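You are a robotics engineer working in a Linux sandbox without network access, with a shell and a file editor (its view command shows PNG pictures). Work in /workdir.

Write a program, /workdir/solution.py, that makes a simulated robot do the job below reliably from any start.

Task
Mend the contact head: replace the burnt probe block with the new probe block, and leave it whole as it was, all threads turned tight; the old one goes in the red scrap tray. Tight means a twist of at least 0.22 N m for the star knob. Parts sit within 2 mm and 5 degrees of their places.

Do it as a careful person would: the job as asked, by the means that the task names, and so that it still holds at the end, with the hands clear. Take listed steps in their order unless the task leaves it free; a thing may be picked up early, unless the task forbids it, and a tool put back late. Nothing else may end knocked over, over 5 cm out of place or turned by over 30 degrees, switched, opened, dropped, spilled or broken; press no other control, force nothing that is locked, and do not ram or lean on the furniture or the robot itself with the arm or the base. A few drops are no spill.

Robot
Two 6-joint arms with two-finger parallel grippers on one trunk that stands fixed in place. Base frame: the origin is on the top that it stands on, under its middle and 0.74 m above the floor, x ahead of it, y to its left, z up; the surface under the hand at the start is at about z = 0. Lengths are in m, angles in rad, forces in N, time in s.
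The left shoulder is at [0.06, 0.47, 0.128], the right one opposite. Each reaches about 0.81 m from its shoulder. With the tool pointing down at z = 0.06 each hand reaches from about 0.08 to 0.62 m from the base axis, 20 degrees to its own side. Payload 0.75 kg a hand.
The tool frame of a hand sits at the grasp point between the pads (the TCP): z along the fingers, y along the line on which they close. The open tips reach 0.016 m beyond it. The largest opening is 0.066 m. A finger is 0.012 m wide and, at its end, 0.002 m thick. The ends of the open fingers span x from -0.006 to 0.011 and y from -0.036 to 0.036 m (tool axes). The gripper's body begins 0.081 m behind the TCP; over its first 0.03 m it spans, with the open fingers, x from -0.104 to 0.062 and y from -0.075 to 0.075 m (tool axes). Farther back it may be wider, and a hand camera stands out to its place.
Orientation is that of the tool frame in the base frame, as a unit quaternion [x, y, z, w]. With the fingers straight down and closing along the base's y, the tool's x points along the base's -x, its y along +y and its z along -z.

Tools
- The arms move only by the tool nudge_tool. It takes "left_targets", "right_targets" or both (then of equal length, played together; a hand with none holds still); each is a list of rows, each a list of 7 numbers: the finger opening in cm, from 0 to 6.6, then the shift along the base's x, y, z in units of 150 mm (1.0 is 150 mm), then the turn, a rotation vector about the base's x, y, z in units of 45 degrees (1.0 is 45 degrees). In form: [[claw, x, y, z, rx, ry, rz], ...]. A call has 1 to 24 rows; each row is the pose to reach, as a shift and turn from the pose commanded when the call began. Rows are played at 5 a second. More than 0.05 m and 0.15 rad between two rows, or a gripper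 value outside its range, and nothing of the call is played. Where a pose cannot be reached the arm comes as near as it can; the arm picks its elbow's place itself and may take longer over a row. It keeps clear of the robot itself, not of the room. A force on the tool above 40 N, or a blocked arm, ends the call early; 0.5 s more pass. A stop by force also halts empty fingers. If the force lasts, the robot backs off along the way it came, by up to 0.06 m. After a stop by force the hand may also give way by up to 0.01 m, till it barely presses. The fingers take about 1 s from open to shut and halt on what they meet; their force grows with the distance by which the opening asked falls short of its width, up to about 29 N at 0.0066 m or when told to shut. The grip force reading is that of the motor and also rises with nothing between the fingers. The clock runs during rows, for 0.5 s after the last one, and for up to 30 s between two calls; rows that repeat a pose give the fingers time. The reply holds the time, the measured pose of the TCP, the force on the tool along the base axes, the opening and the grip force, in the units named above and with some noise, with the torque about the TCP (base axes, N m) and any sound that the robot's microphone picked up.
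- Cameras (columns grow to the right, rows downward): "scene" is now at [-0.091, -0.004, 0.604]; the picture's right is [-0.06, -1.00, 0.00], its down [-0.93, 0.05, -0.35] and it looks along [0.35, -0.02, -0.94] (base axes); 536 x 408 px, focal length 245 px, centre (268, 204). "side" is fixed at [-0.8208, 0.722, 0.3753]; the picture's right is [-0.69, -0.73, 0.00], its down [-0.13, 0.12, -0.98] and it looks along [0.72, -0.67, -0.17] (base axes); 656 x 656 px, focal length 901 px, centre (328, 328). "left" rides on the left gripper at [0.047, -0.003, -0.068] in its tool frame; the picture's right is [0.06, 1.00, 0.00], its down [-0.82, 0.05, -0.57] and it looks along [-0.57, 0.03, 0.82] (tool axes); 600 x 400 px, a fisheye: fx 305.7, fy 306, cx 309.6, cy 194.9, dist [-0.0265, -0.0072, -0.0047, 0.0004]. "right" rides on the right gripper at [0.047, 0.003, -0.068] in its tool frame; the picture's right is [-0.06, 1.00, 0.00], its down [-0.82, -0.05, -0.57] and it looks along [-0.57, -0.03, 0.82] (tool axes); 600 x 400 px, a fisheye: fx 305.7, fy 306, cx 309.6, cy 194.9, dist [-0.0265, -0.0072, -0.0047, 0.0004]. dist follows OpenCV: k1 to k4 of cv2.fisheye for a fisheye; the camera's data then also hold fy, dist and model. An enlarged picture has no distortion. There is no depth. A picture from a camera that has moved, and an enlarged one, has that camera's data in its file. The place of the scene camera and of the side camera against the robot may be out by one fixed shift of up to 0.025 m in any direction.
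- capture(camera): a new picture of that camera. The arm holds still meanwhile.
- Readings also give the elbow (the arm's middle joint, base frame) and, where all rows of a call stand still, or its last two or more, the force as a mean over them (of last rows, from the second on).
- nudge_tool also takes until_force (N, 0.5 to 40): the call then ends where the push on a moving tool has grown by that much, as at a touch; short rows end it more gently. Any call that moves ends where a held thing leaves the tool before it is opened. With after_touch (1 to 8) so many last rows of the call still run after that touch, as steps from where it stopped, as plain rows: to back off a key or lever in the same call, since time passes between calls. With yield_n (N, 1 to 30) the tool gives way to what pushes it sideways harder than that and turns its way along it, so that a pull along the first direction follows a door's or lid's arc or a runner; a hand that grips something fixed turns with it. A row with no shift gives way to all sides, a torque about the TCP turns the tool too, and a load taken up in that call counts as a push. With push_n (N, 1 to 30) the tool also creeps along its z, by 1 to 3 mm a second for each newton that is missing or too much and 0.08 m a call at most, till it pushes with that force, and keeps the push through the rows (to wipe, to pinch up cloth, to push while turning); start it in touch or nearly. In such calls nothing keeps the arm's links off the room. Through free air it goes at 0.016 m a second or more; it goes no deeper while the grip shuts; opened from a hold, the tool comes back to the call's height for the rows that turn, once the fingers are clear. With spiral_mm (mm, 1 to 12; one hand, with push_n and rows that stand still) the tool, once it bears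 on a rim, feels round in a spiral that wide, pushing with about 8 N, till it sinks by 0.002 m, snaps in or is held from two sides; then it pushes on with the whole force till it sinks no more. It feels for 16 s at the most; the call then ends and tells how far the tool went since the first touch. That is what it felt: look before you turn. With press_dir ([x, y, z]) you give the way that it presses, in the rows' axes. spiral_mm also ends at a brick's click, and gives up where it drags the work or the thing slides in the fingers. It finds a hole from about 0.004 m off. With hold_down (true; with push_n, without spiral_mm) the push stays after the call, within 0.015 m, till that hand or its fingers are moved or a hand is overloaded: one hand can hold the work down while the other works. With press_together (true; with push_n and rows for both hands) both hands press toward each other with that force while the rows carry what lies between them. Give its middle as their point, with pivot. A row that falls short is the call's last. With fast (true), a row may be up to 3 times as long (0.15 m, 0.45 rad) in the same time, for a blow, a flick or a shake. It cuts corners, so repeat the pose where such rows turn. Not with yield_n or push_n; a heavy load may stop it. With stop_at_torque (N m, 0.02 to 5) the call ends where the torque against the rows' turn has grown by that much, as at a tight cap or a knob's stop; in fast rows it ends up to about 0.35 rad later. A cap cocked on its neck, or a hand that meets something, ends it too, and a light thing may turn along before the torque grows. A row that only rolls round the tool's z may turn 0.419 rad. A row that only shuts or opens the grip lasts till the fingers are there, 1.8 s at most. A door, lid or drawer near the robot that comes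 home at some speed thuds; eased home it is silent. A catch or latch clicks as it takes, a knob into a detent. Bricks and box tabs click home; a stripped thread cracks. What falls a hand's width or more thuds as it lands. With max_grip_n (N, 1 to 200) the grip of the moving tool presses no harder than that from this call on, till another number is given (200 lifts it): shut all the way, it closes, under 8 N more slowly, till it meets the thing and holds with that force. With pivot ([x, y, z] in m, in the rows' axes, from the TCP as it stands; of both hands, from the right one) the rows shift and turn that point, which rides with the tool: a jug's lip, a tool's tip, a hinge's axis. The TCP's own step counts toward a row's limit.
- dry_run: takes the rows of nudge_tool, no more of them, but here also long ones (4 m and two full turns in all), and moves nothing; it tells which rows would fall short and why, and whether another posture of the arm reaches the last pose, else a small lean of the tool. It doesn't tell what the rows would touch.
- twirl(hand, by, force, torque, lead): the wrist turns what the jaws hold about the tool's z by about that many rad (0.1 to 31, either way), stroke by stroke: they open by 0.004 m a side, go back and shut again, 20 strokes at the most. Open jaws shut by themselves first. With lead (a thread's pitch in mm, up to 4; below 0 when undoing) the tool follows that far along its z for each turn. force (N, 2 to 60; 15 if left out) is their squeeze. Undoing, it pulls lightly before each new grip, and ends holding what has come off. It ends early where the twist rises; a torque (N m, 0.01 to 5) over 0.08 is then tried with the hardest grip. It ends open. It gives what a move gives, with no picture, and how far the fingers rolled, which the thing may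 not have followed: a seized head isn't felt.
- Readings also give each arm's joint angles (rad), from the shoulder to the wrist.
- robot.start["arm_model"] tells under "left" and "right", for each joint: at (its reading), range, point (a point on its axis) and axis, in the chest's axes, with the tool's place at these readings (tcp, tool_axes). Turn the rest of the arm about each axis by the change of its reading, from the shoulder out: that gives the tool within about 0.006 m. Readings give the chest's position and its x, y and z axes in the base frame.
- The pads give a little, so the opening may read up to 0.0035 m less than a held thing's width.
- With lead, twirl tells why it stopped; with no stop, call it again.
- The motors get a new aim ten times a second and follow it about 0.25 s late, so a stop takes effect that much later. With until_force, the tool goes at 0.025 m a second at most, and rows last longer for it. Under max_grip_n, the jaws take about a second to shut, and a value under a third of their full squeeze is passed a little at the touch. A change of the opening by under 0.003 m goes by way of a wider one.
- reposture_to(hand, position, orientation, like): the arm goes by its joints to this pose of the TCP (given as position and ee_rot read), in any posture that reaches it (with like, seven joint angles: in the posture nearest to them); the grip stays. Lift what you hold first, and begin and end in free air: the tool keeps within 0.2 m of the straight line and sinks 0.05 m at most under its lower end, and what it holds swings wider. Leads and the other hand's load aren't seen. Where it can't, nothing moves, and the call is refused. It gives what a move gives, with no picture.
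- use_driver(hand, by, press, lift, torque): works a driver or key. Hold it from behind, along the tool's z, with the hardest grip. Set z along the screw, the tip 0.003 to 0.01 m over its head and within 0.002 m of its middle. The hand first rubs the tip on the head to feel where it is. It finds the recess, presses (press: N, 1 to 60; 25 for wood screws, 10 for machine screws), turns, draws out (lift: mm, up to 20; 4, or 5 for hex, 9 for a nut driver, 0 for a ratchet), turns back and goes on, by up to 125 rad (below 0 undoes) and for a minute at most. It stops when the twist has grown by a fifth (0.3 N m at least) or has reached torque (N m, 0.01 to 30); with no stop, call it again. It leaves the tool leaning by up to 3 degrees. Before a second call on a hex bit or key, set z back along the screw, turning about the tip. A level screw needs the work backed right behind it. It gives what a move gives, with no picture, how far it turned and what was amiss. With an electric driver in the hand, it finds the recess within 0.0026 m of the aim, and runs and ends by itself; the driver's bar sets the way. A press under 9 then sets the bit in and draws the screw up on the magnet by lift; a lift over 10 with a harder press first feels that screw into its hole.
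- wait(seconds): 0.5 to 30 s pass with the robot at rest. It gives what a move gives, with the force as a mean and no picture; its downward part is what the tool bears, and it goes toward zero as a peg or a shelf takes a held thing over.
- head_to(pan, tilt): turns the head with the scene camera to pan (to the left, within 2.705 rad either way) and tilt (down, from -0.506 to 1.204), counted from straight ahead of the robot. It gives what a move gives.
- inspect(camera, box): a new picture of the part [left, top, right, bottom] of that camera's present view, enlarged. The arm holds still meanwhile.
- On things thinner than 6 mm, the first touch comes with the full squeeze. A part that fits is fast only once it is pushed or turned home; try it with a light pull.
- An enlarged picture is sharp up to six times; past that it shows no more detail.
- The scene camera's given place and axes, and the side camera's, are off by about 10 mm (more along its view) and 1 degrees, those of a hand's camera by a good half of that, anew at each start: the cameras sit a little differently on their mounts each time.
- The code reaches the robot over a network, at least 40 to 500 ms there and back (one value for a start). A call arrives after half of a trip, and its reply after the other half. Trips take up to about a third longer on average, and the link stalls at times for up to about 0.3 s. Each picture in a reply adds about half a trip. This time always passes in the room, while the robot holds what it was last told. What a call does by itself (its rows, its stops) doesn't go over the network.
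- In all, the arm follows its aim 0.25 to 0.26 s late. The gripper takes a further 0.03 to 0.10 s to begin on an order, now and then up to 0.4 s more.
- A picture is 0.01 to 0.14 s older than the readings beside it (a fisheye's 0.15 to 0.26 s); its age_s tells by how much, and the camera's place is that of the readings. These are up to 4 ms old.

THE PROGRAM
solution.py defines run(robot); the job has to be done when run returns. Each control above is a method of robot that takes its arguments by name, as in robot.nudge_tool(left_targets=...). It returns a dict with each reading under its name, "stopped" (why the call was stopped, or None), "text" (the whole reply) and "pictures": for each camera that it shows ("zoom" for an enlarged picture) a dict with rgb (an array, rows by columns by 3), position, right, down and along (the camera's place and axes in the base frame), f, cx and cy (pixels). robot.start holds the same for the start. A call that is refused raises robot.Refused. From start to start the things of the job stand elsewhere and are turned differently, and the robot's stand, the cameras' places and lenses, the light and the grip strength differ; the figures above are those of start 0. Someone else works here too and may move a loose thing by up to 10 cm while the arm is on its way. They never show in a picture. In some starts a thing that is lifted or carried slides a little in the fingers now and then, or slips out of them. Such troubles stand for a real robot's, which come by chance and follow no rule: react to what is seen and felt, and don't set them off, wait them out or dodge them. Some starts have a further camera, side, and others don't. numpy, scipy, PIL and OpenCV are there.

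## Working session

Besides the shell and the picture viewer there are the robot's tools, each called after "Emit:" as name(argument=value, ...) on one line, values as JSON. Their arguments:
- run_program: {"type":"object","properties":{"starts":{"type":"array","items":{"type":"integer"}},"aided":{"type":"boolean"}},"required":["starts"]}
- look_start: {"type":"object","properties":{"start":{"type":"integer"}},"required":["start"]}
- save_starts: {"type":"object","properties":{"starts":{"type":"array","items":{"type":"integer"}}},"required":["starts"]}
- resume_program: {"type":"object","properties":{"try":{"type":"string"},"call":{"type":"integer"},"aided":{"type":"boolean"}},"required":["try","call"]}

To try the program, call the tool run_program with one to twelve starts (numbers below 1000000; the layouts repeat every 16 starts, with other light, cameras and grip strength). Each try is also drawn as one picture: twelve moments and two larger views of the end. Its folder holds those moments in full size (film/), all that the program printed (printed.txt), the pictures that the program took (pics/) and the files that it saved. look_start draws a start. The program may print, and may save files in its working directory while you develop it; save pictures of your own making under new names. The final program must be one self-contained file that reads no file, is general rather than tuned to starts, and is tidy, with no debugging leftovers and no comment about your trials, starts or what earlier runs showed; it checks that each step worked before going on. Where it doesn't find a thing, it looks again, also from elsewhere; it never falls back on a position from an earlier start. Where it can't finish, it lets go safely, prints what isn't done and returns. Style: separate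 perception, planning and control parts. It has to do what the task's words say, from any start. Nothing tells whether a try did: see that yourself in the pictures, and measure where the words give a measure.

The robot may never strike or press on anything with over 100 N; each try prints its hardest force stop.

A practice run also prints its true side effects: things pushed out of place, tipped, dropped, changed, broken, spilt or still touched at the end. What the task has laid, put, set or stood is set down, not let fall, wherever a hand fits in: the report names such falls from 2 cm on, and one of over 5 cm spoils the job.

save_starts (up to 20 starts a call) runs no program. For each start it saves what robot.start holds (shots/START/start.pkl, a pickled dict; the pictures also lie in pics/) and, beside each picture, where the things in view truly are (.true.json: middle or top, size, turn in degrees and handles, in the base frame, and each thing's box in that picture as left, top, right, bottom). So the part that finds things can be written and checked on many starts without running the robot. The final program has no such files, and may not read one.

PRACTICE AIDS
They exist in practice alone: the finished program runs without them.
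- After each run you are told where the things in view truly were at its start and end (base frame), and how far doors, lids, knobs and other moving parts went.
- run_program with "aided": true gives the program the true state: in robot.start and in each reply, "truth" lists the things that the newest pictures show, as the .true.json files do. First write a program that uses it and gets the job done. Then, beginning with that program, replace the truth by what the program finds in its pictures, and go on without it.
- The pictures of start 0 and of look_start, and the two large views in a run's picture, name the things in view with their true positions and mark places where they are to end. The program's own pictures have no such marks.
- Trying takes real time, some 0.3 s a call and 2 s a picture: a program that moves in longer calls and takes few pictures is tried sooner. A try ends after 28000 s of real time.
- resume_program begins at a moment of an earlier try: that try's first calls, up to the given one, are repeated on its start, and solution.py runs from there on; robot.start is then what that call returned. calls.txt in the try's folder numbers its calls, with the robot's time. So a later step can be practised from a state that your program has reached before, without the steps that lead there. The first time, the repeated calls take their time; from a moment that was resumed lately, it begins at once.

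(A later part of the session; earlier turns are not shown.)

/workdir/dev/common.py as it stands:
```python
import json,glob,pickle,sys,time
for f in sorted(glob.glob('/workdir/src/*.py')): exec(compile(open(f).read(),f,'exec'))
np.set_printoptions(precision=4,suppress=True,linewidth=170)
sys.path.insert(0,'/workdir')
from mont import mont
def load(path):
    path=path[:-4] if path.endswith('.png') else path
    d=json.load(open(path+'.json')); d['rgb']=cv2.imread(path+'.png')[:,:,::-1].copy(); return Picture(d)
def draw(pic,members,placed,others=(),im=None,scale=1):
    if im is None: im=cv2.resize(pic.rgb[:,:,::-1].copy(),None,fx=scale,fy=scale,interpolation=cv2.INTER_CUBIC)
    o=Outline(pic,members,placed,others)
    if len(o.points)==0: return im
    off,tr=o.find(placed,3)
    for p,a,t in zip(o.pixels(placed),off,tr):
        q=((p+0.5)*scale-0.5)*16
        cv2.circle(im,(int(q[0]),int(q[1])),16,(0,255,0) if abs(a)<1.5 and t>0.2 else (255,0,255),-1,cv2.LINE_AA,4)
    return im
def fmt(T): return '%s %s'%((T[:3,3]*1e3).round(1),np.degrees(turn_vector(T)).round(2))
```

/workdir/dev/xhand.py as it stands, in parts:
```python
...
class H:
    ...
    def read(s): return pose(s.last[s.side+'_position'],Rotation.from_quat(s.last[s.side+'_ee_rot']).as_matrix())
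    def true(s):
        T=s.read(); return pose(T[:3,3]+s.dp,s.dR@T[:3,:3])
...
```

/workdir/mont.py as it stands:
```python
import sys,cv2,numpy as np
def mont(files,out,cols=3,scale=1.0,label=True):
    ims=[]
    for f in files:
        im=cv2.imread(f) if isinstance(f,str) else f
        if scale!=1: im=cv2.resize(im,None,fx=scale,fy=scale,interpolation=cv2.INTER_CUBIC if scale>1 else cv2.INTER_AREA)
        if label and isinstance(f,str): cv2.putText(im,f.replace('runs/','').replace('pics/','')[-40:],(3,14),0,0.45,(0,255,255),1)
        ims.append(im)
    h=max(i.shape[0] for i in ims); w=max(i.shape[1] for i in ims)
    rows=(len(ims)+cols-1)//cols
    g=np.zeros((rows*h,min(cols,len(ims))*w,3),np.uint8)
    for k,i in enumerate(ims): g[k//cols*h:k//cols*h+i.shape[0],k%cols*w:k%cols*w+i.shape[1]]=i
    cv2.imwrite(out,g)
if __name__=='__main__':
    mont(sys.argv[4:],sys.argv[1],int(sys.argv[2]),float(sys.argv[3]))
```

```bash
cd /workdir && ls runs/009_start0 runs/009_start0/pics | head -80; cat runs/009_start0/log.txt | cut -c1-220 | head -120; cat dev/kin.py dev/dims4.py dev/dimfit.py
```

```text
runs/009_start0:
calls.txt
film
film.png
left_rec.pkl
log.txt
pics
printed.txt
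right_rec.pkl
solution.py

runs/009_start0/pics:
040_zoom.json
040_zoom.png
043_zoom.json
043_zoom.png
047_zoom.json
047_zoom.png
056_zoom.json
056_zoom.png
061_zoom.json
061_zoom.png
072_zoom.json
072_zoom.png
074_zoom.json
074_zoom.png
078_zoom.json
078_zoom.png
082_zoom.json
082_zoom.png
086_zoom.json
086_zoom.png
093_zoom.json
093_zoom.png
108_zoom.json
108_zoom.png
112_zoom.json
112_zoom.png
114_zoom.json
114_zoom.png
117_zoom.json
117_zoom.png
121_zoom.json
121_zoom.png
124_zoom.json
124_zoom.png
128_zoom.json
128_zoom.png
132_zoom.json
132_zoom.png
143_zoom.json
143_zoom.png
153_zoom.json
153_zoom.png
158_zoom.json
158_zoom.png
161_zoom.json
161_zoom.png
164_zoom.json
164_zoom.png
167_zoom.json
167_zoom.png
170_zoom.json
170_zoom.png
174_zoom.json
174_zoom.png
177_zoom.json
177_zoom.png
see 0.76 380 change [-5.  -7.2 -5.2] [ 3.7 -0.6  0.2]
knob 0.92 [-0.2  0.1  7.5] [-0.   0.1 40.1]
see 0.71 352 change [0.5 0.5 1.1] [-0.1  0.3 -0.4]
at [ 0.6  1.4 95.6] [ 0.3 -0.5 70.3] F [-0.4, -1.6, 0.3] T [0.03, 0.01, -0.03] w 0.0598 0.1 t 293.2 None []
shut [ 0.7  1.5 95.6] [ 0.3 -0.5 70.3] F [-1.2, -1.4, 0.0] T [0.0, 0.04, -0.01] w 0.0301 28.8 t 294.6 None []
lift [ 0.6  0.9 96. ] [ 0.1 -0.4 70.4] F [-2.7, -0.4, -1.0] T [0.06, 0.0, 0.0] w 0.0301 28.8 t 295.6 None []
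    truth star knob ([0.18, -0.074, 0.081], 130.0, 0)
lift [ 0.6  1.1 99.7] [-0.2 -0.  70.4] F [-0.7, 0.4, -2.2] T [0.08, 0.0, 0.0] w 0.0301 29.3 t 296.5 None []
    truth star knob ([0.18, -0.074, 0.084], 130.0, 1)
lift [  0.5   0.3 102. ] [-0.4  0.3 70.5] F [-0.2, 1.2, -2.0] T [0.05, 0.01, 0.03] w 0.0301 28.6 t 297.6 None []
    truth star knob ([0.18, -0.075, 0.086], 130.0, 1)
    truth star knob ([0.18, -0.076, 0.107], 130.0, 1)
    truth star knob ([0.179, -0.206, 0.028], 151.0, 1)
down [  -0.8 -129.9   41.5] [-0.   0.1 90.4] F [-0.2, -0.1, 0.5] T [-0.05, -0.02, 0.05] w 0.0301 29.6 t 305.7 None []
    truth star knob ([0.179, -0.205, 0.025], 151.0, 1)
down [  -0.7 -129.    39.8] [-0.   0.1 90.4] F [1.5, 0.0, 0.3] T [0.01, 0.02, 0.01] w 0.0301 28.6 t 306.7 None []
    truth star knob ([0.179, -0.204, 0.024], 151.0, 1)
down [  -0.4 -129.    37. ] [-0.  -0.1 90.4] F [1.0, -0.5, 1.6] T [-0.04, -0.02, 0.01] w 0.0301 29.0 t 307.6 None []
    truth star knob ([0.179, -0.204, 0.021], 151.0, 1)
down [  -0.3 -128.4   34.4] [-0.  -0.1 90.4] F [0.5, -0.1, 0.1] T [-0.02, 0.01, 0.03] w 0.0301 29.0 t 308.6 None []
    truth star knob ([0.179, -0.204, 0.018], 151.0, 1)
down [  -0.2 -128.3   30.9] [-0.  -0.1 90.3] F [1.3, 0.5, 0.7] T [-0.01, -0.02, 0.03] w 0.0301 28.9 t 309.6 None []
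    truth star knob ([0.179, -0.203, 0.015], 151.0, 1)
down [  -0.3 -128.2   28.9] [-0.  -0.1 90.3] F [0.0, -0.1, 3.5] T [-0.03, -0.01, 0.02] w 0.0301 28.5 t 310.6 None []
    truth star knob ([0.179, -0.203, 0.013], 151.0, 1)
down [  -0.2 -128.    28.8] [-0.  -0.2 90.3] F [-0.1, -2.9, 10.9] T [-0.1, -0.02, -0.02] w 0.0301 29.2 t 311.6 None []
    truth star knob ([0.179, -0.203, 0.013], 151.0, 1)
    truth star knob ([0.18, -0.202, 0.013], 151.0, 0)
see 0.91 443 change [-0.1 -0.1 -0.3] [ 0.  -0.1  0.1]
see 0.93 387 change [-0.5  0.6  0.3] [-0.2  0.2 -0.4]
at bar [ 1.3 -3.4 64.9] [-0.3  0.1 90. ] F [-0.8, -0.2, 0.0] T [-0.03, 0.05, 0.07] w 0.0602 0.1 t 329.3 None []
shut [ 0.7 -2.7 65.3] [-0.1 -0.  89.5] F [-0.2, 1.0, 3.2] T [-0.15, 0.07, 0.02] w 0.0248 29.5 t 330.9 None []
lift [ 0.3 -3.1 65.4] [-0.2  0.1 89.5] F [-0.3, 3.9, -2.4] T [0.14, -0.01, 0.07] w 0.0248 29.1 t 332.3 None []
    truth clamp bar ([0.18, -0.077, 0.054], -91.0, 0)
lift [ 0.3 -2.8 70.2] [-0.3  0.5 89.5] F [0.1, 1.9, -1.4] T [-0.03, 0.0, 0.03] w 0.0248 29.1 t 333.2 None []
    truth clamp bar ([0.18, -0.077, 0.059], -91.0, 1)
lift [-0.2 -3.3 75.4] [-0.6  0.8 89.7] F [1.0, 4.0, -3.1] T [0.06, -0.02, -0.01] w 0.0248 29.1 t 334.2 None []
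    truth clamp bar ([0.18, -0.078, 0.064], -91.0, 1)
lift [-0.5 -2.9 81.3] [-0.4  0.9 89.7] F [0.4, 2.9, -3.3] T [0.12, -0.06, 0.01] w 0.0248 29.3 t 335.2 None []
    truth clamp bar ([0.18, -0.078, 0.07], -91.0, 1)
lift [-0.6 -2.9 88.2] [-0.3  0.8 89.9] F [0.4, 3.6, -3.3] T [0.1, -0.04, -0.02] w 0.0248 29.1 t 336.2 None []
    truth clamp bar ([0.18, -0.078, 0.077], -91.0, 1)
down [  69.5 -160.3   30.4] [-0.1  0.  90.2] F [-0.1, -0.7, 0.2] T [0.02, 0.06, 0.01] w 0.0248 28.6 t 343.3 None []
    truth clamp bar ([0.249, -0.235, 0.019], -90.0, 1)
down [  69.8 -160.    27.6] [-0.2 -0.2 90.2] F [0.0, -0.2, 1.4] T [0.01, 0.01, 0.01] w 0.0248 29.0 t 344.3 None []
    truth clamp bar ([0.25, -0.235, 0.015], -90.0, 1)
down [  70.  -159.9   25.1] [-0.2 -0.2 90.2] F [0.4, -0.8, 1.5] T [-0.04, 0.04, -0.02] w 0.0248 29.2 t 345.3 None []
    truth clamp bar ([0.25, -0.235, 0.013], -89.0, 1)
down [  70.  -160.3   22.3] [-0.2 -0.2 90.2] F [0.4, 0.6, 0.4] T [-0.03, -0.01, 0.02] w 0.0248 28.7 t 346.2 None []
    truth clamp bar ([0.25, -0.235, 0.01], -89.0, 1)
down [  70.1 -160.2   19.2] [-0.2 -0.2 90. ] F [0.7, -1.4, -0.3] T [-0.01, 0.01, 0.04] w 0.0248 29.2 t 347.2 None []
    truth clamp bar ([0.25, -0.235, 0.007], -89.0, 1)
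down [  70.5 -159.5   18.4] [-0.2 -0.5 90. ] F [0.2, -1.4, 8.8] T [0.12, -0.01, -0.03] w 0.0248 29.3 t 348.2 None []
    truth clamp bar ([0.25, -0.234, 0.006], -89.0, 0)
down [  70.5 -159.5   18.2] [-0.2 -0.8 90. ] F [-2.6, -2.6, 18.7] T [-0.3, 0.0, -0.04] w 0.0248 29.0 t 349.2 None []
    truth clamp bar ([0.25, -0.234, 0.006], -90.0, 0)
    truth clamp bar ([0.25, -0.234, 0.006], -90.0, 0)
calib 0.6 [-1.8  0.6  0.9] [-0.1 -0.3 -0. ]
see 0.92 467 change [ 7.1  4.4 -1.4] [ 1.7  1.4 -2.5]
see 0.91 462 change [-0.2  0.1  0.7] [-0.  -0.  -0.3]
see 0.97 440 change [-0.2  0.  -0.2] [ 0.   0.1 -0.2]
at block [-0.2 54.2 64.9] [ -0.   -0.1 -90.2] F [-0.4, 1.5, -0.4] T [0.01, 0.02, -0.05] w 0.0662 0.1 t 381.3 None []
shut [-0.  53.8 65. ] [ -0.   -0.4 -90.2] F [-1.2, 1.5, 0.0] T [0.0, 0.01, -0.04] w 0.039 29.2 t 383.2 None []
lift [ 0.3 54.1 67.6] [  0.2   0.  -90.2] F [-0.7, 3.3, -1.1] T [-0.07, 0.01, -0.01] w 0.039 28.8 t 384.6 None []
    truth burnt probe block ([0.18, -0.022, 0.054], -90.0, 0)
lift [ 0.7 53.3 72.4] [  0.2   0.  -90.2] F [-2.2, 2.9, -1.2] T [-0.05, 0.01, -0.02] w 0.039 28.8 t 385.5 None []
    truth burnt probe block ([0.181, -0.023, 0.058], -90.0, 0)
lift [ 0.4 53.9 75.4] [  0.5   0.4 -90.1] F [-0.4, 1.7, -2.4] T [-0.01, 0.01, -0.07] w 0.039 29.0 t 386.5 None []
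    truth burnt probe block ([0.18, -0.022, 0.061], -90.0, 1)
lift [ 0.2 53.7 78.1] [  0.5   0.7 -90.2] F [-0.1, 0.9, -1.1] T [-0.03, -0.03, -0.01] w 0.039 28.7 t 387.5 None []
    truth burnt probe block ([0.18, -0.022, 0.064], -90.0, 1)
lift [ 0.5 53.6 83.1] [  0.6   0.8 -90.2] F [-0.3, -0.9, -2.6] T [-0.05, 0.0, 0.05] w 0.039 29.2 t 388.5 None []
    truth burnt probe block ([0.18, -0.022, 0.069], -90.0, 1)
down [ -0.2 278.1  43.1] [  0.3   1.  -90. ] F [0.4, 1.8, -0.3] T [0.04, 0.07, 0.01] w 0.039 28.4 t 395.8 None []
    truth burnt probe block ([0.178, 0.202, 0.029], -89.0, 1)
down [  0.4 276.7  40.3] [  0.3   0.9 -90. ] F [-0.3, 1.2, 0.0] T [0.02, 0.03, -0.03] w 0.039 28.9 t 396.8 None []
    truth burnt probe block ([0.178, 0.2, 0.026], -89.0, 1)
down [  1.  274.4  38. ] [  0.1   0.5 -89.8] F [0.1, 0.5, 1.4] T [0.05, 0.05, 0.01] w 0.039 29.0 t 397.8 None []
    truth burnt probe block ([0.179, 0.198, 0.023], -89.0, 1)
down [  1.7 273.   36. ] [  0.2   0.3 -90.2] F [-0.2, 0.9, 1.9] T [0.06, 0.02, 0.05] w 0.039 29.0 t 398.7 None []
    truth burnt probe block ([0.18, 0.197, 0.021], -89.0, 0)
down [  2.4 272.   35.4] [  0.1  -0.1 -90.2] F [-1.0, 1.9, 8.5] T [0.03, 0.04, 0.04] w 0.039 28.8 t 399.7 None []
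    truth burnt probe block ([0.181, 0.196, 0.021], -89.0, 0)
down [  2.6 271.6  35.3] [  0.1  -0.2 -90.2] F [-0.9, 3.7, 17.7] T [0.27, 0.16, 0.03] w 0.039 29.3 t 400.7 None []
    truth burnt probe block ([0.181, 0.195, 0.021], -89.0, 0)
down [  2.5 271.2  35.3] [ -0.   -0.5 -90.2] F [-2.7, 6.1, 27.3] T [0.45, 0.28, -0.02] w 0.039 28.4 t 401.7 None []
    truth burnt probe block ([0.181, 0.195, 0.021], -89.0, 0)
see 0.78 171 change [-2.5 -1.4 -0.1] [-0.2 -0.1  0.5]
see 0.71 119 change [ 0.4  1.  -0.4] [-0.  -0.2 -0.1]
see 0.9 180 change [ 2.  -1.7  0.6] [ 0.2 -0.3 -0.2]
see 0.99 131 change [-0.4 -0.8 -0.3] [-0.3  0.1  0.2]
see 0.93 196 change [ 0.5 -1.3 -0.3] [-0.6 -0.1  0.1]
see 0.82 155 change [-5.5  3.6  5.2] [-2.8  1.1 -0.2]
see 0.87 180 change [ 4.2  7.1 -2.9] [4.2 2.4 0.4]
class Kin:
    def __init__(s,m,chest):
        k=[0,1,3,4,5,6]; s.at=np.array(m['at'])[k]; s.pt=np.array(m['point'])[k]+chest; s.ax=np.array(m['axis'])[k]; s.ax/=np.linalg.norm(s.ax,axis=1)[:,None]
        s.T=pose(np.array(m['tcp'])+chest,Rotation.from_matrix(np.array(m['tool_axes']).T).as_matrix())
    def fk(s,q):
        T=np.eye(4);P=[];A=[]
        for p,a,d in zip(s.pt,s.ax,q-s.at):
            P.append(apply(T,p));A.append(T[:3,:3]@a);R=turn(a*d);T=T@pose(p-R@p,R)
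        T=T@s.T;P=np.array(P);A=np.array(A)
        return T,np.vstack([np.cross(A,T[:3,3]-P).T,A.T])
    def ik(s,G,q):
        q=np.array(q,float)
        for i in range(8):
            T,J=s.fk(q); q+=np.linalg.solve(J,np.r_[G[:3,3]-T[:3,3],turn_vector(G[:3,:3]@T[:3,:3].T)])
        return q
exec(open('/workdir/dev/common.py').read()); exec(open('/workdir/dev/dimfit.py').read()); exec(open('/workdir/dev/shapes2.py').read())
import functools
P=pickle.load(open('/tmp/P.pkl','rb')); V,T1,_=pickle.load(open('/tmp/Ts2.pkl','rb'))
pics=[load(f'/workdir/runs/{v}_zoom') for v in V]; Ts=list(T1); kind=['hbok']*len(V)
m=P['078'][1]['mount']; others=[[(b,inverse(m)@T) for b,T in fingers_at(0.066)]]*len(V)
for n,k in {'078':'hbo','082':'hbo','158':'h','161':'h','164':'h','167':'h','170':'h','174':'h','177':'h','121':'ho','124':'ho','128':'ho'}.items():
    pic,r=P[n]; pics.append(pic); Ts.append(r['placed']); kind.append(k); others.append([(b,inverse(r['mount'])@T) for b,T in fingers_at(r['w'])])
I=np.eye(4); fn=dict(h=head_p,b=bar_p,o=block_p,k=knob_p)
class Rec(dict):
    def __getitem__(s,k): s.used.add(k); return dict.__getitem__(s,k)
used={}
for c in fn: r=Rec(HP); r.used=set(); fn[c](r); used[c]=sorted(r.used)
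@functools.lru_cache(200)
def mk(c,vals): return fn[c](dict(zip(used[c],vals)))
def mem(p,i): return [(mk(c,tuple(p[k] for k in used[c])),I) for c in kind[i]]
mem.key=lambda i:kind[i]
p=dict(HP)
for i in range(len(pics)): Ts[i]=fit_shape(pics[i],mem(p,i),Ts[i],[.005]*3+[.05]*3,others[i],reaches=(16,10,6,4)).placed
free='pw py0 py1 pb pz sx sy0 sy1 sr sz hw hy0 hy1 hz gx0 gx1 gy0 gy1 gz0 gz1 gb dx dy0 dy1 dr dz cx1 cy0 cy1 cz str stz bhy bhr kc kys kzt px py pyy pr pzt r0 r1 nz0 nz1 bb'.split()
p,Ts=dimfit(mem,p,free,pics,Ts,iters=(12,10,8,6,5,4,4,3,3),others=others)
pickle.dump((p,Ts),open('/tmp/Ts4.pkl','wb'))
mont([draw(pics[i],mem(p,i),Ts[i],others[i]) for i in (1,7,9,11,12,13)],'/tmp/m.png',3,0.9)
from scipy.spatial import cKDTree
_old_init=Body.__init__
def _init(self,solids,spacing=1.5*MM):
    _old_init(self,solids,spacing); self.all=[s for s in solids if s.tracked]; self.spacing=spacing
Body.__init__=_init
def recipe(body):
    r=[];o=0
    for s in body.all:
        for (a,b),_ in s.edges:
            n=max(1,round(norm(s.corners[b]-s.corners[a])/body.spacing))
            r+=[(o+a,o+b,(k+.5)/n) for k in range(n)]
        o+=len(s.corners)
    return np.array(r).reshape(-1,3)
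def pts(members,recs):
    out=[]
    for (b,T),r in zip(members,recs):
        if len(r)==0: continue
        C=np.vstack([s.corners for s in b.all]); out.append(apply(T,C[r[:,0].astype(int)]*(1-r[:,2:])+C[r[:,1].astype(int)]*r[:,2:]))
    return np.vstack(out)
def dimfit(build,p,free,pics,Ts,iters=(4,3,3,3),others=None,sig=2.0,priors=None,verbose=True,grp=None):
    grp=grp or list(range(len(pics)))
    """build(p,i)->members for view i (cached by key)"""
    p=dict(p);Ts=list(Ts);n=len(free)
    for reach in iters:
        cache={};H=np.zeros((n+6*len(Ts),)*2);g=np.zeros(len(H));rs=[]
        for i,pic in enumerate(pics):
            key=build.key(i) if hasattr(build,'key') else 0
            if key not in cache:
                M=build(p,i);recs=[recipe(b) for b,_ in M];P=pts(M,recs)
                dP=[(pts(build({**p,k:p[k]+0.01},i),recs)-P)/0.01 for k in free]
                cache[key]=(M,cKDTree(P),np.array(dP).reshape(n,-1,3))
            M,tree,dP=cache[key]; oth=others[i] if others else (); i=grp[i]
            o=Outline(pic,M,Ts[i],oth)
            idx=tree.query(o.points)[1]; off,tr=o.find(Ts[i],reach); S=o.slopes(Ts[i])
            J=np.zeros((len(off),len(H))); J[:,n+6*i:n+6*i+6]=S; J[:,:n]=np.einsum('kij,ij->ik',dP[:,idx],S[:,:3])
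            w=tr/(1+(off/(0.25*reach))**2); rs.append(np.median(np.abs(off[tr>0.2])))
            H+=J.T@(J*w[:,None]); g+=J.T@(w*off)
            if priors:
                G,sp=priors[i]; W=1/np.array(sp)**2; H[n+6*i:n+6*i+6,n+6*i:n+6*i+6]+=np.diag(W); g[n+6*i:n+6*i+6]+=W*step_between(Ts[i],G)
        H+=np.diag([1/sig**2]*n+[1e2]*6*len(Ts)); d=np.linalg.solve(H,g); sd=np.sqrt(np.diag(np.linalg.inv(H)))
        for k,v in zip(free,d): p[k]+=v
        Ts=[stepped(T,d[n+6*i:n+6*i+6]) for i,T in enumerate(Ts)]
    if verbose: print('med',np.round(rs,2)); print(', '.join('%s=%.2f(%.2f)'%(k,p[k],s) for k,s in zip(free,sd)))
    return p,Ts
```

View /workdir/start0/pics/000_scene.png

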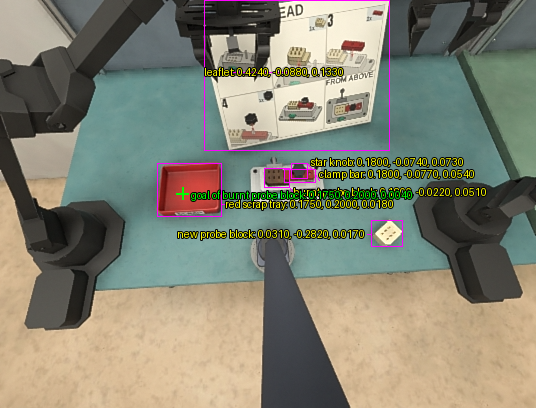

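```bash
cd /workdir && python3 mont.py /tmp/m.png 4 0.6 runs/009_start0/pics/{040,047,056,061,072,074,082,086,093,108,128,132,158,161,164,167}_zoom.png
```

```text
(no output)
```

View /tmp/m.png

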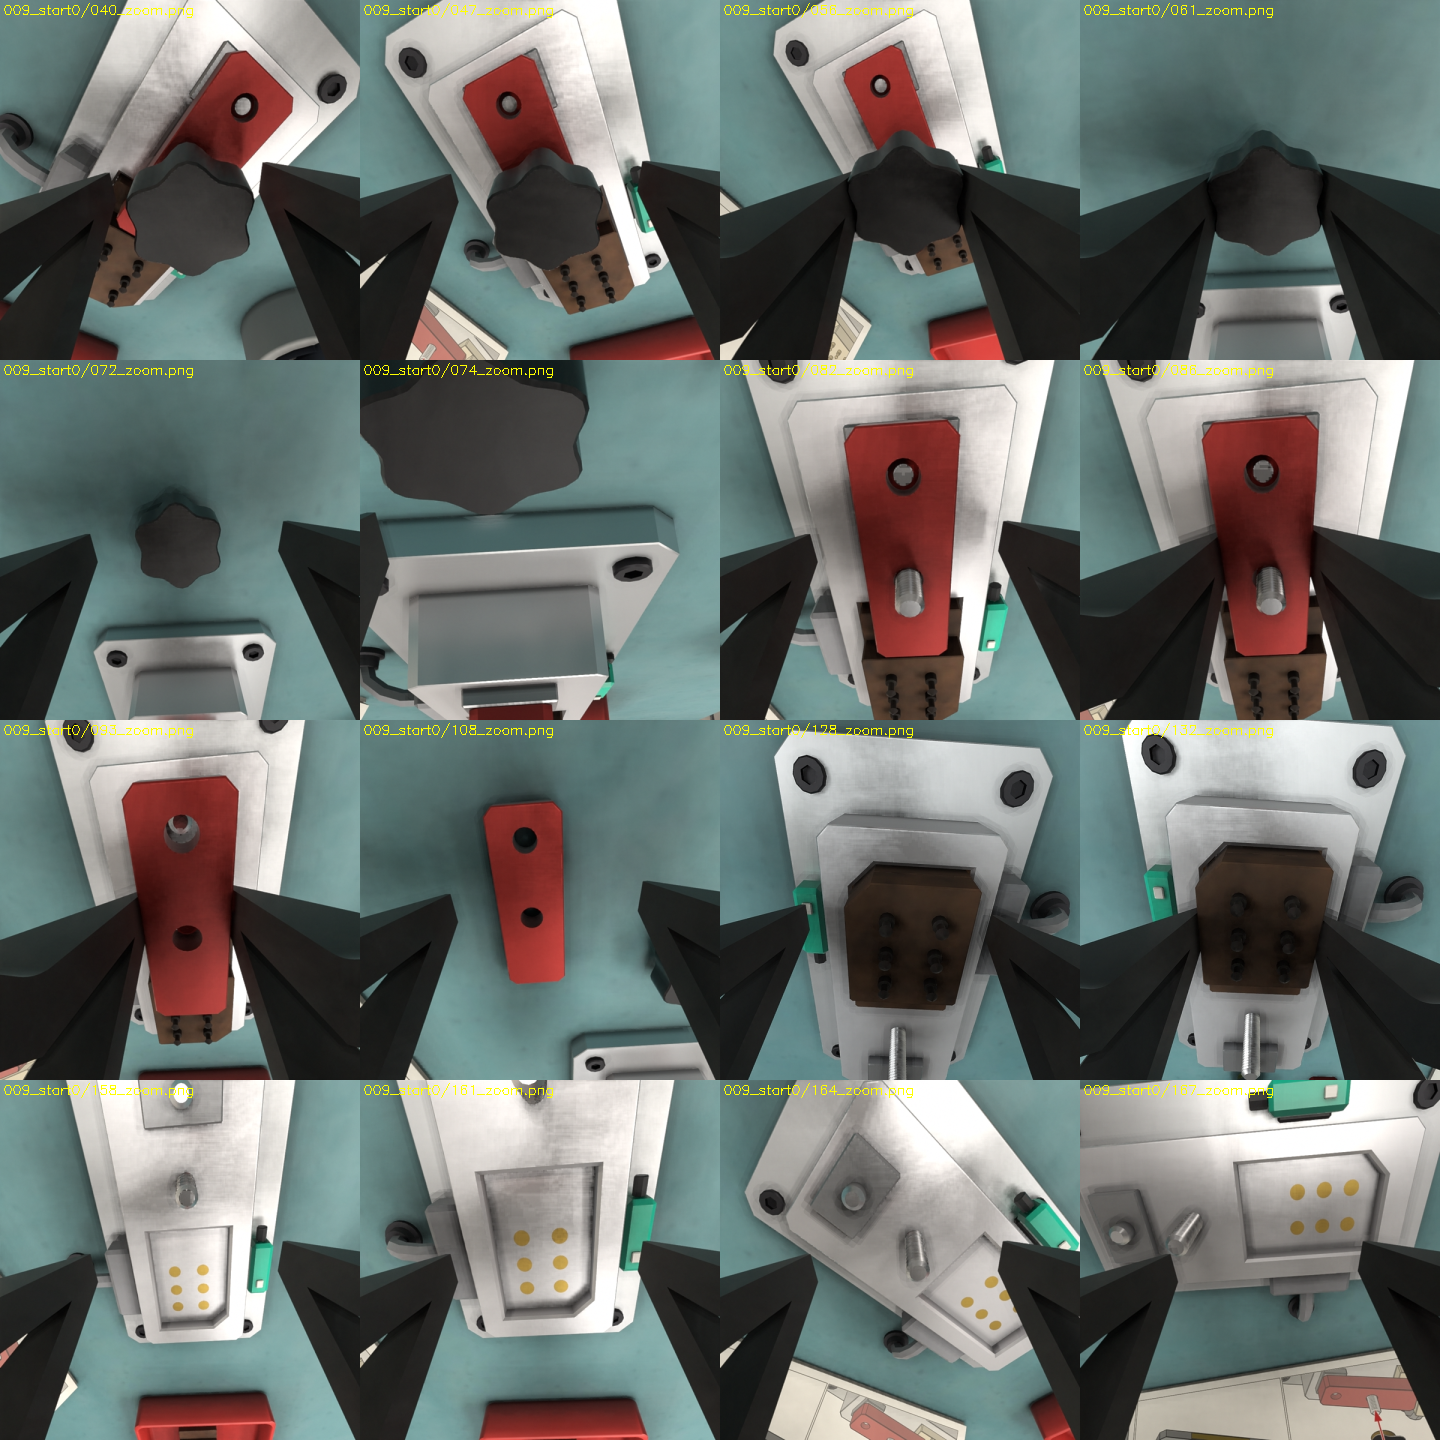

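```bash
cd /workdir && python3 - <<'E'
import cv2,numpy as np
def crop(f,b,s=3):
    im=cv2.imread('runs/009_start0/pics/%s_zoom.png'%f)[b[1]:b[3],b[0]:b[2]]
    return cv2.resize(im,(600,600),interpolation=cv2.INTER_CUBIC)
a=[crop('093',(180,90,420,440)),crop('082',(200,100,420,450)),crop('108',(180,110,380,460)),crop('164',(100,60,400,360)),crop('161',(160,110,440,420)),crop('167',(0,100,300,400))]
cv2.imwrite('/tmp/m.png',np.vstack([np.hstack(a[:3]),np.hstack(a[3:])]))
E
ls /tmp/*.pkl
```

```text
/tmp/P.pkl
/tmp/Ts.pkl
/tmp/Ts2.pkl
/tmp/Ts4.pkl
/tmp/he.pkl
```

View /tmp/m.png

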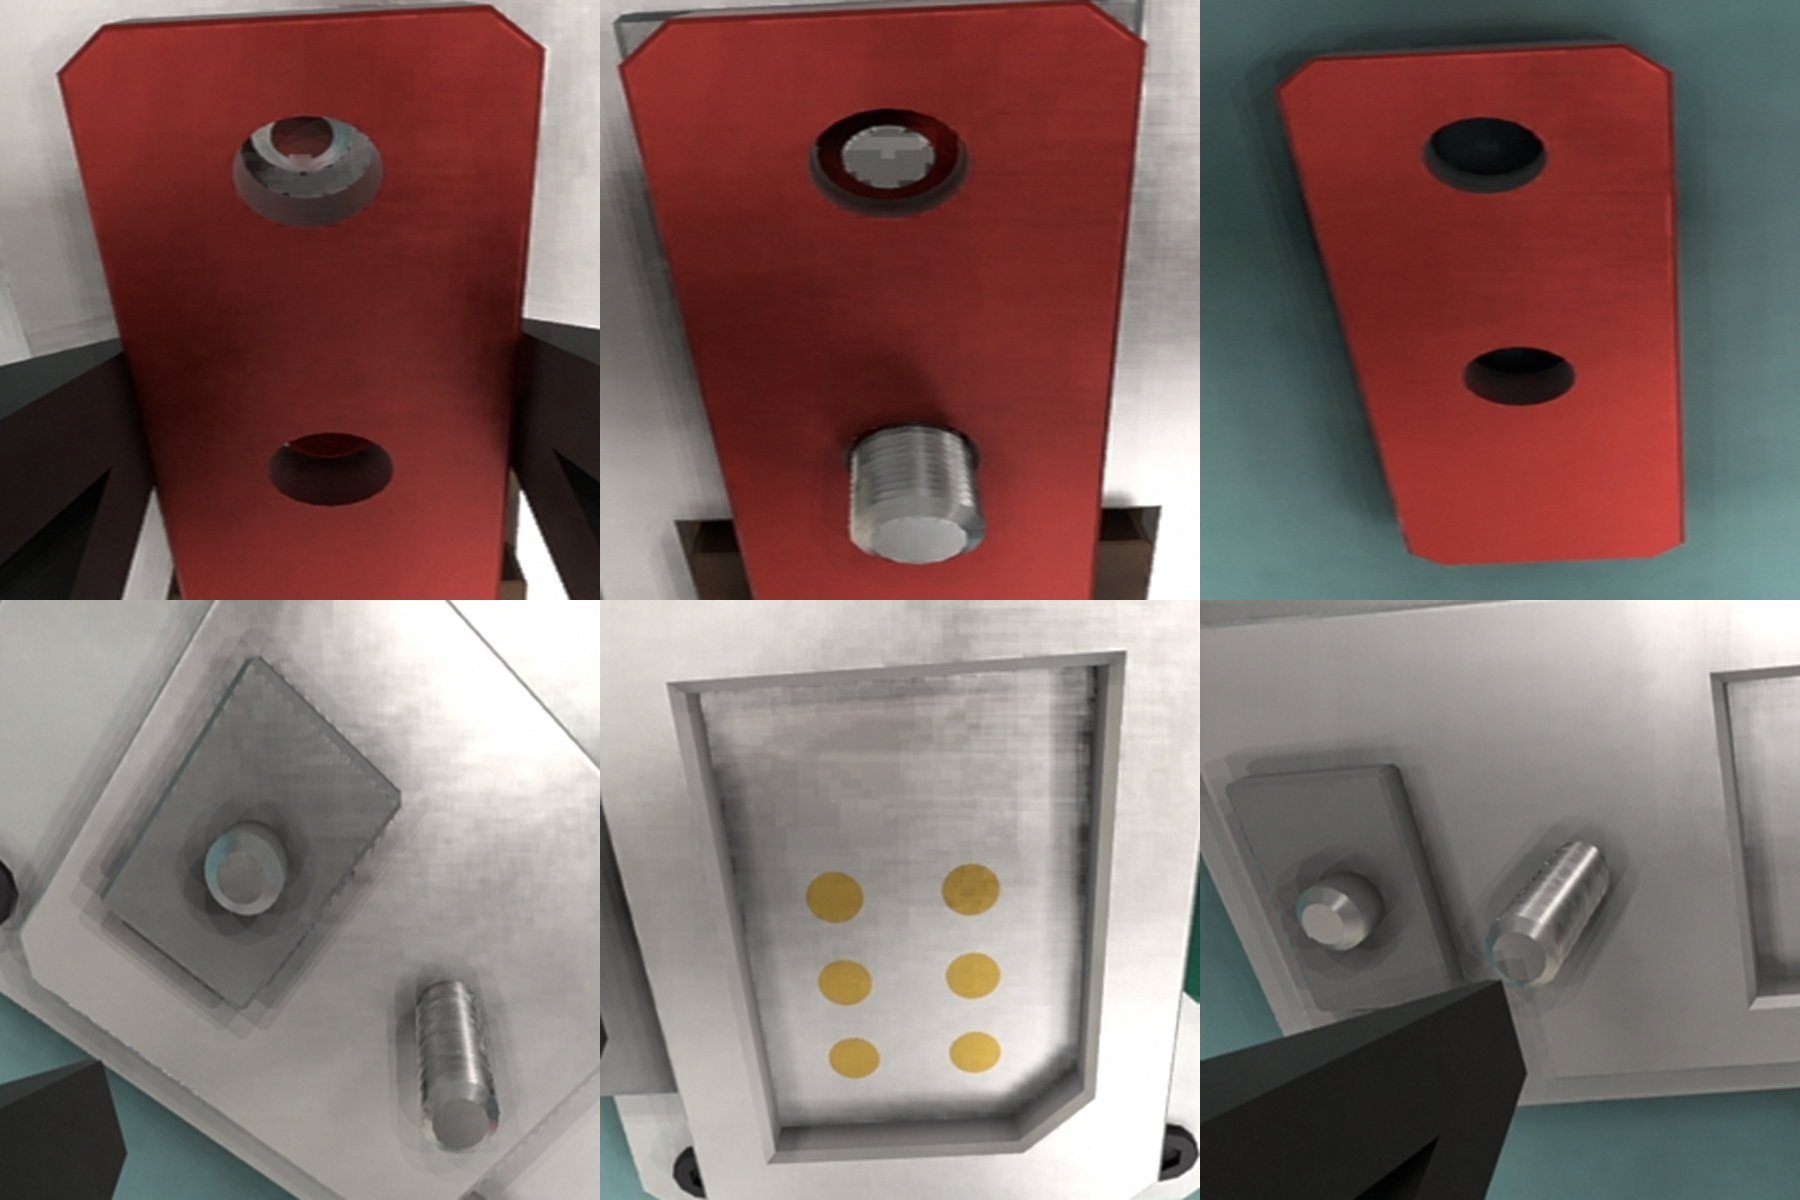

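```bash
cd /workdir && cat dev/e5.py dev/e6.py; cut -c1-330 runs/007_start0/log.txt | tail -22; cut -c1-300 runs/008_start0/log.txt | tail -12; tail -5 runs/007_start0/calls.txt; cat runs/009_start0/printed.txt | tail; tail -3 runs/009_start0/calls.txt
```

```text
def run(robot):
    o=origin(robot); R=H(robot,'right',o); L=H(robot,'left',o)
    L.go(tool(np.array([0.25,0.33,0.28])-o,0)); R.last=L.last
    R.go(tool((0.02,-0.15,0.24),0))
    R.go(tool((0.0,-0.2,0.12),90)); R.calib()
    R.go(tool((0.0,-0.02,0.15),90),it=2); R.see(FULL,True)
    R.go(tool((0,0,0.115),90),it=2); R.see(FULL)
    G=tool((0,0,0.087),90)
    R.go(G,it=2,step=0.01); R.trim(G); R.see(FULL); R.trim(G); R.show('at')
    R.shift((0,0,0),claw=0); R.show('shut'); R.see(FULL); R.truth('star knob')
    for i in range(4):
        r=R.call('twirl',hand='right',by=-12,force=20,lead=-1.0); R.show('twirl'); log(r['text']); R.see(FULL[:3]); R.truth('star knob','clamp bar')
        if R.last['right_grasp_force']>5: break
def run(robot):
    o=np.array([0.18,-0.074,0]); R=H(robot,'right',o); R.mount=MOUNT0
    R.call('wait',seconds=0.5); R.dp=R.dp+[-0.003,-0.003,-0.002]; R.dR=turn(np.array([-2.0,1.5,-1])*DEG)
    R.claw=R.w()*100
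    R.go(tool((0,0,0.115),90)); R.see(FULL[:3],True)
    G=tool((0,0,0.094),90)
    R.go(G,it=3,step=0.01); R.see(FULL[:3]); R.show('at')
    for i in range(4):
        r=R.call('twirl',hand='right',by=-12,force=20,lead=-1.0); R.show('twirl'); R.look(); R.truth('star knob','clamp bar')
        if R.last['right_grasp_force']>5: break
left_wrist_torque: [0.01, 0.03, 0.01]
left_gripper_width: 0.0662
left_grasp_force: 0.1
left_joint angles: [0.618, -0.396, 0.0, 1.773, 0.01, 1.761, 0.623]
left_elbow: [0.0102, 0.5038, 0.4259]
right_position: [0.1765, -0.0752, 0.079]
right_ee_rot: [0.979, -0.204, -0.025, -0.008]
right_ft_force: [0.5, 1.1, 0.7]
right_mean force: [0.22, 1.34, 0.22]
right_wrist_torque: [-0.03, -0.03, -0.07]
right_gripper_width: 0.0469
right_grasp_force: 0.0
right_joint angles: [1.26, 0.265, 0.0, 1.73, 0.056, 1.136, -1.496]
right_elbow: [0.1015, -0.3378, 0.4054]
chest position: [-0.0, 0.0001, 0.1281]
chest axes: [[1.0, 0.0, 0.0], [0.0, 1.0, 0.0], [0.0, 0.0, 1.0]]
head pan, tilt: [-0.058, 1.211]
fingers rolled: -12.008
strokes: 5
see 0.63 181 change [-0.3  0.4 -0.3] [0.3 0.1 0.1]
    truth star knob ([0.18, -0.074, 0.08], -84.0, 0)
    truth clamp bar ([0.18, -0.077, 0.054], -89.0, 0)
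see 0.78 394 change [-5.1 -7.4 -5.8] [ 3.7 -0.5  0.3]
see 0.73 355 change [0.7 1.  2. ] [-0.1  0.3 -0.5]
at [ 0.4 -2.5 92.2] [-0.1  0.6 90.5] F [1.4, 2.7, 0.3] T [0.09, 0.01, 0.0] w 0.0478 0.1 t 289.8 None []
twirl [ -0.3   0.3 102.3] [ -0.2   0.8 -48.5] F [0.8, 2.7, 0.1] T [-0.04, 0.04, -0.01] w 0.0474 0.1 t 373.7 None ['fingers rolled: -12.008', 'strokes: 7']
    truth star knob ([0.18, -0.074, 0.08], 45.0, 0)
    truth clamp bar ([0.18, -0.077, 0.054], -90.0, 0)
twirl [ -0.3   1.4 106.2] [ 1.4  0.4 96.7] F [1.0, 1.9, -0.1] T [-0.06, -0.01, 0.02] w 0.0535 0.0 t 430.2 None ['fingers rolled: -12.008', 'strokes: 5']
    truth star knob ([0.18, -0.074, 0.08], 37.0, 0)
    truth clamp bar ([0.18, -0.077, 0.054], -90.0, 0)
twirl [ -0.1   1.2 115.9] [  1.7  -1.2 148.5] F [-0.6, -0.2, 1.3] T [0.01, 0.0, -0.04] w 0.0 21.4 t 493.9 the grip shut on nothing ['fingers rolled: -10.542', 'strokes: 5', 'stopped: the grip shut on nothing']
    truth star knob ([0.177, -0.079, 0.08], -56.0, 29)
    truth clamp bar ([0.18, -0.077, 0.054], -90.0, 0)
26 154.9 s inspect
27 221.0 s twirl
28 221.2 s inspect
29 276.8 s twirl
30 277.0 s inspect
157 434.3 s nudge_tool
158 435.3 s nudge_tool
159 435.5 s inspect
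```

```bash
cd /workdir && python3 - <<'E'
import pickle,json,glob,numpy as np
for s in range(16):
    d=pickle.load(open(f'shots/{s}/start.pkl','rb'))
    t={x['name']:x for f in glob.glob(f'shots/{s}/pics/*.true.json') for x in (lambda j:j if isinstance(j,list) else j.get('things',j))(json.load(open(f)))}
    k=t['star knob']['centre']
    print(s,k[:2],'new',t['new probe block']['centre'][:2],t['new probe block']['yaw'],'leaf',t['leaflet']['centre'],t['leaflet'].get('size'),t['leaflet']['yaw'],'tray',t['red scrap tray']['centre'][:2],t['red scrap tray']['yaw'],'L',np.round(d['left_position'],2),'R',np.round(d['right_position'],2),list(d['pictures']))
print(t); print([k for k in d])
E
```

```text
0 [0.18, -0.074] new [0.031, -0.282] -54.0 leaf [0.424, -0.088, 0.133] [0.42, 0.193, 0.265] -80.0 tray [0.175, 0.2] -90.0 L [0.29 0.04 0.27] R [ 0.3  -0.3   0.29] ['scene', 'right', 'left', 'side']
1 [0.13, -0.074] new [0.116, -0.343] 132.0 leaf [0.406, 0.054, 0.133] [0.42, 0.193, 0.265] -95.0 tray [0.125, 0.2] -90.0 L [0.3  0.47 0.32] R [ 0.3  -0.3   0.33] ['scene', 'right', 'left', 'side']
2 [0.18, -0.074] new [0.269, -0.108] 34.0 leaf [0.45, 0.044, 0.133] [0.42, 0.193, 0.265] -85.0 tray [0.175, 0.2] -90.0 L [0.34 0.09 0.24] R [ 0.34 -0.24  0.24] ['scene', 'right', 'left', 'side']
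3 [0.13, -0.024] new [0.068, -0.131] -171.0 leaf [0.346, -0.005, 0.133] [0.42, 0.193, 0.265] -86.0 tray [0.125, 0.25] -90.0 L [0.3  0.18 0.24] R [ 0.33 -0.12  0.24] ['scene', 'right', 'left', 'side']
4 [0.18, -0.024] new [0.154, -0.125] 175.0 leaf [0.501, -0.021, 0.133] [0.42, 0.193, 0.265] -96.0 tray [0.175, 0.25] -90.0 L [0.31 0.17 0.24] R [ 0.28 -0.06  0.27] ['scene', 'right', 'left', 'side']
5 [0.18, -0.074] new [0.163, -0.257] -5.0 leaf [0.47, -0.019, 0.133] [0.42, 0.193, 0.265] -94.0 tray [0.175, 0.2] -90.0 L [0.35 0.04 0.24] R [ 0.35 -0.22  0.24] ['scene', 'right', 'left', 'side']
6 [0.18, -0.074] new [0.304, -0.006] -11.0 leaf [0.484, -0.122, 0.133] [0.42, 0.193, 0.265] -87.0 tray [0.175, 0.2] -90.0 L [0.32 0.15 0.26] R [ 0.27 -0.1   0.29] ['scene', 'right', 'left', 'side']
7 [0.18, -0.074] new [0.055, -0.232] -66.0 leaf [0.449, -0.127, 0.133] [0.42, 0.193, 0.265] -77.0 tray [0.175, 0.2] -90.0 L [0.29 0.03 0.24] R [ 0.34 -0.25  0.24] ['scene', 'right', 'left', 'side']
8 [0.18, -0.074] new [0.103, -0.296] -143.0 leaf [0.475, -0.081, 0.133] [0.42, 0.193, 0.265] -83.0 tray [0.175, 0.2] -90.0 L [0.35 0.04 0.24] R [ 0.34 -0.25  0.27] ['scene', 'right', 'left', 'side']
9 [0.18, -0.074] new [0.066, -0.182] 173.0 leaf [0.424, -0.177, 0.133] [0.42, 0.193, 0.265] -96.0 tray [0.175, 0.2] -90.0 L [0.35 0.05 0.24] R [ 0.36 -0.22  0.24] ['scene', 'right', 'left', 'side']
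10 [0.18, -0.074] new [0.25, -0.272] 161.0 leaf [0.416, 0.048, 0.133] [0.42, 0.193, 0.265] -88.0 tray [0.175, 0.2] -90.0 L [0.29 0.04 0.27] R [ 0.35 -0.23  0.24] ['scene', 'right', 'left', 'side']Traceback (most recent call last):
  File "<stdin>", line 6, in <module>
KeyError: 'red scrap tray'
```

```bash
cd /workdir && cat >> dev/common.py <<'E'
def truths(s):
    return {x['name']:x for f in glob.glob(f'/workdir/shots/{s}/pics/*.true.json') for x in (lambda j:j if isinstance(j,list) else j.get('things',j))(json.load(open(f)))}
E
python3 - <<'E'
exec(open('/workdir/dev/common.py').read())
for s in range(11,16):
    d=pickle.load(open(f'shots/{s}/start.pkl','rb')); t=truths(s)
    k=t['star knob']['centre']
    print(s,k[:2],'new',t['new probe block']['centre'][:2],t['new probe block']['yaw'],'leaf',t['leaflet']['centre'],t['leaflet']['yaw'],'L',np.round(d['left_position'],2),'R',np.round(d['right_position'],2),list(d['pictures']))
print(t); print([k for k in d])
E
grep -E "^twirl|strokes|truth star" runs/007_start0/log.txt | cut -c1-200; python3 mont.py /tmp/m.png 4 0.85 shots/{1,2,3,4,6,7,9,10,11,12,13,14}/pics/*scene.png
```

```text
11 [0.13, -0.074] new [0.02, -0.306] -29.0 leaf [0.378, -0.156, 0.133] -99.0 L [0.4  0.47 0.3 ] R [ 0.33 -0.37  0.31] ['scene', 'right', 'left', 'side']
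12 [0.18, -0.074] new [0.092, -0.225] -25.0 leaf [0.487, -0.089, 0.133] -84.0 L [0.29 0.03 0.24] R [ 0.35 -0.23  0.24] ['scene', 'right', 'left', 'side']
13 [0.13, -0.024] new [0.173, -0.227] -75.0 leaf [0.359, -0.019, 0.133] -97.0 L [0.33 0.12 0.24] R [ 0.34 -0.11  0.26] ['scene', 'right', 'left', 'side']
14 [0.18, -0.074] new [0.117, -0.279] 177.0 leaf [0.424, -0.048, 0.133] -108.0 L [0.29 0.01 0.24] R [ 0.34 -0.32  0.3 ] ['scene', 'right', 'left', 'side']
15 [0.13, -0.074] new [0.171, -0.224] -88.0 leaf [0.365, 0.068, 0.133] -98.0 L [0.29 0.01 0.24] R [ 0.41 -0.39  0.24] ['scene', 'right', 'left', 'side']
{'new probe block': {'name': 'new probe block', 'centre': [0.171, -0.224, 0.017], 'size': [0.06, 0.04, 0.034], 'yaw': -88.0, 'tilt': 0, 'foot_top_z': [0.0, 0.034], 'box': [82, -48, 156, 15]}, 'clamp bar': {'name': 'clamp bar', 'centre': [0.13, -0.077, 0.054], 'size': [0.074, 0.026, 0.012], 'yaw': -90.0, 'tilt': 0, 'foot_top_z': [0.048, 0.06], 'box': [173, -105, 275, -58]}, 'star knob': {'name': 'star knob', 'centre': [0.13, -0.074, 0.073], 'size': [0.036, 0.031, 0.025], 'yaw': -90.0, 'tilt': 0, 'foot_top_z': [0.06, 0.085], 'box': [187, -115, 254, -67]}, 'burnt probe block': {'name': 'burnt probe block', 'centre': [0.13, -0.022, 0.051], 'size': [0.06, 0.04, 0.034], 'yaw': -90.0, 'tilt': 0, 'foot_top_z': [0.034, 0.068], 'box': [252, -108, 335, -62]}, 'scrap tray': {'name': 'scrap tray', 'top': [0.125, 0.2, 0.004], 'size': [0.142, 0.122], 'yaw': -90.0}, 'leaflet': {'name': 'leaflet', 'centre': [0.365, 0.068, 0.133], 'size': [0.42, 0.193, 0.265], 'yaw': -98.0, 'tilt': 0, 'foot_top_z': [0.0, 0.265], 'box': [47, 70, 573, 379]}, 'red scrap tray': {'name': 'red scrap tray', 'centre': [0.125, 0.2, 0.018], 'size': [0.15, 0.13, 0.035], 'yaw': -90.0, 'tilt': 0, 'foot_top_z': [0.0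, 0.035], 'box': [398, -121, 619, 79]}}
['stopped', 'text', 'time', 'left_position', 'left_ee_rot', 'left_ft_force', 'left_wrist_torque', 'left_gripper_width', 'left_grasp_force', 'left_joint angles', 'left_elbow', 'right_position', 'right_ee_rot', 'right_ft_force', 'right_wrist_torque', 'right_gripper_width', 'right_grasp_force', 'right_joint angles', 'right_elbow', 'chest position', 'chest axes', 'head pan, tilt', 'pictures', 'arm_model']
    truth star knob ([0.18, -0.074, 0.073], -90.0, 0)
twirl [ 0.2  0.7 79.3] [-0.1 -0.8 54. ] F [-0.1, 2.8, 0.1] T [-0.06, -0.01, 0.0] w 0.0476 0.1 t 98.5 None ['fingers rolled: -12.008', 'strokes: 6']
strokes: 6
    truth star knob ([0.18, -0.074, 0.075], -125.0, 0)
twirl [-1.6  0.4 79.9] [   0.5   -0.6 -161.3] F [0.4, -0.3, -0.3] T [0.07, -0.02, 0.01] w 0.0469 0.1 t 154.7 None ['fingers rolled: -12.008', 'strokes: 5']
strokes: 5
    truth star knob ([0.18, -0.074, 0.077], -162.0, 0)
twirl [-0.3  0.1 77.8] [0.  0.  9.8] F [0.7, -0.3, 0.1] T [0.05, 0.0, 0.0] w 0.0446 0.0 t 221.0 None ['fingers rolled: -7.732', 'strokes: 5']
strokes: 5
    truth star knob ([0.18, -0.074, 0.079], -41.0, 0)
twirl [-0.1  0.5 80.5] [  1.1   0.3 155.8] F [0.5, 1.1, 0.7] T [-0.03, -0.03, -0.07] w 0.0469 0.0 t 276.8 None ['fingers rolled: -12.008', 'strokes: 5']
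strokes: 5
    truth star knob ([0.18, -0.074, 0.08], -84.0, 0)
```

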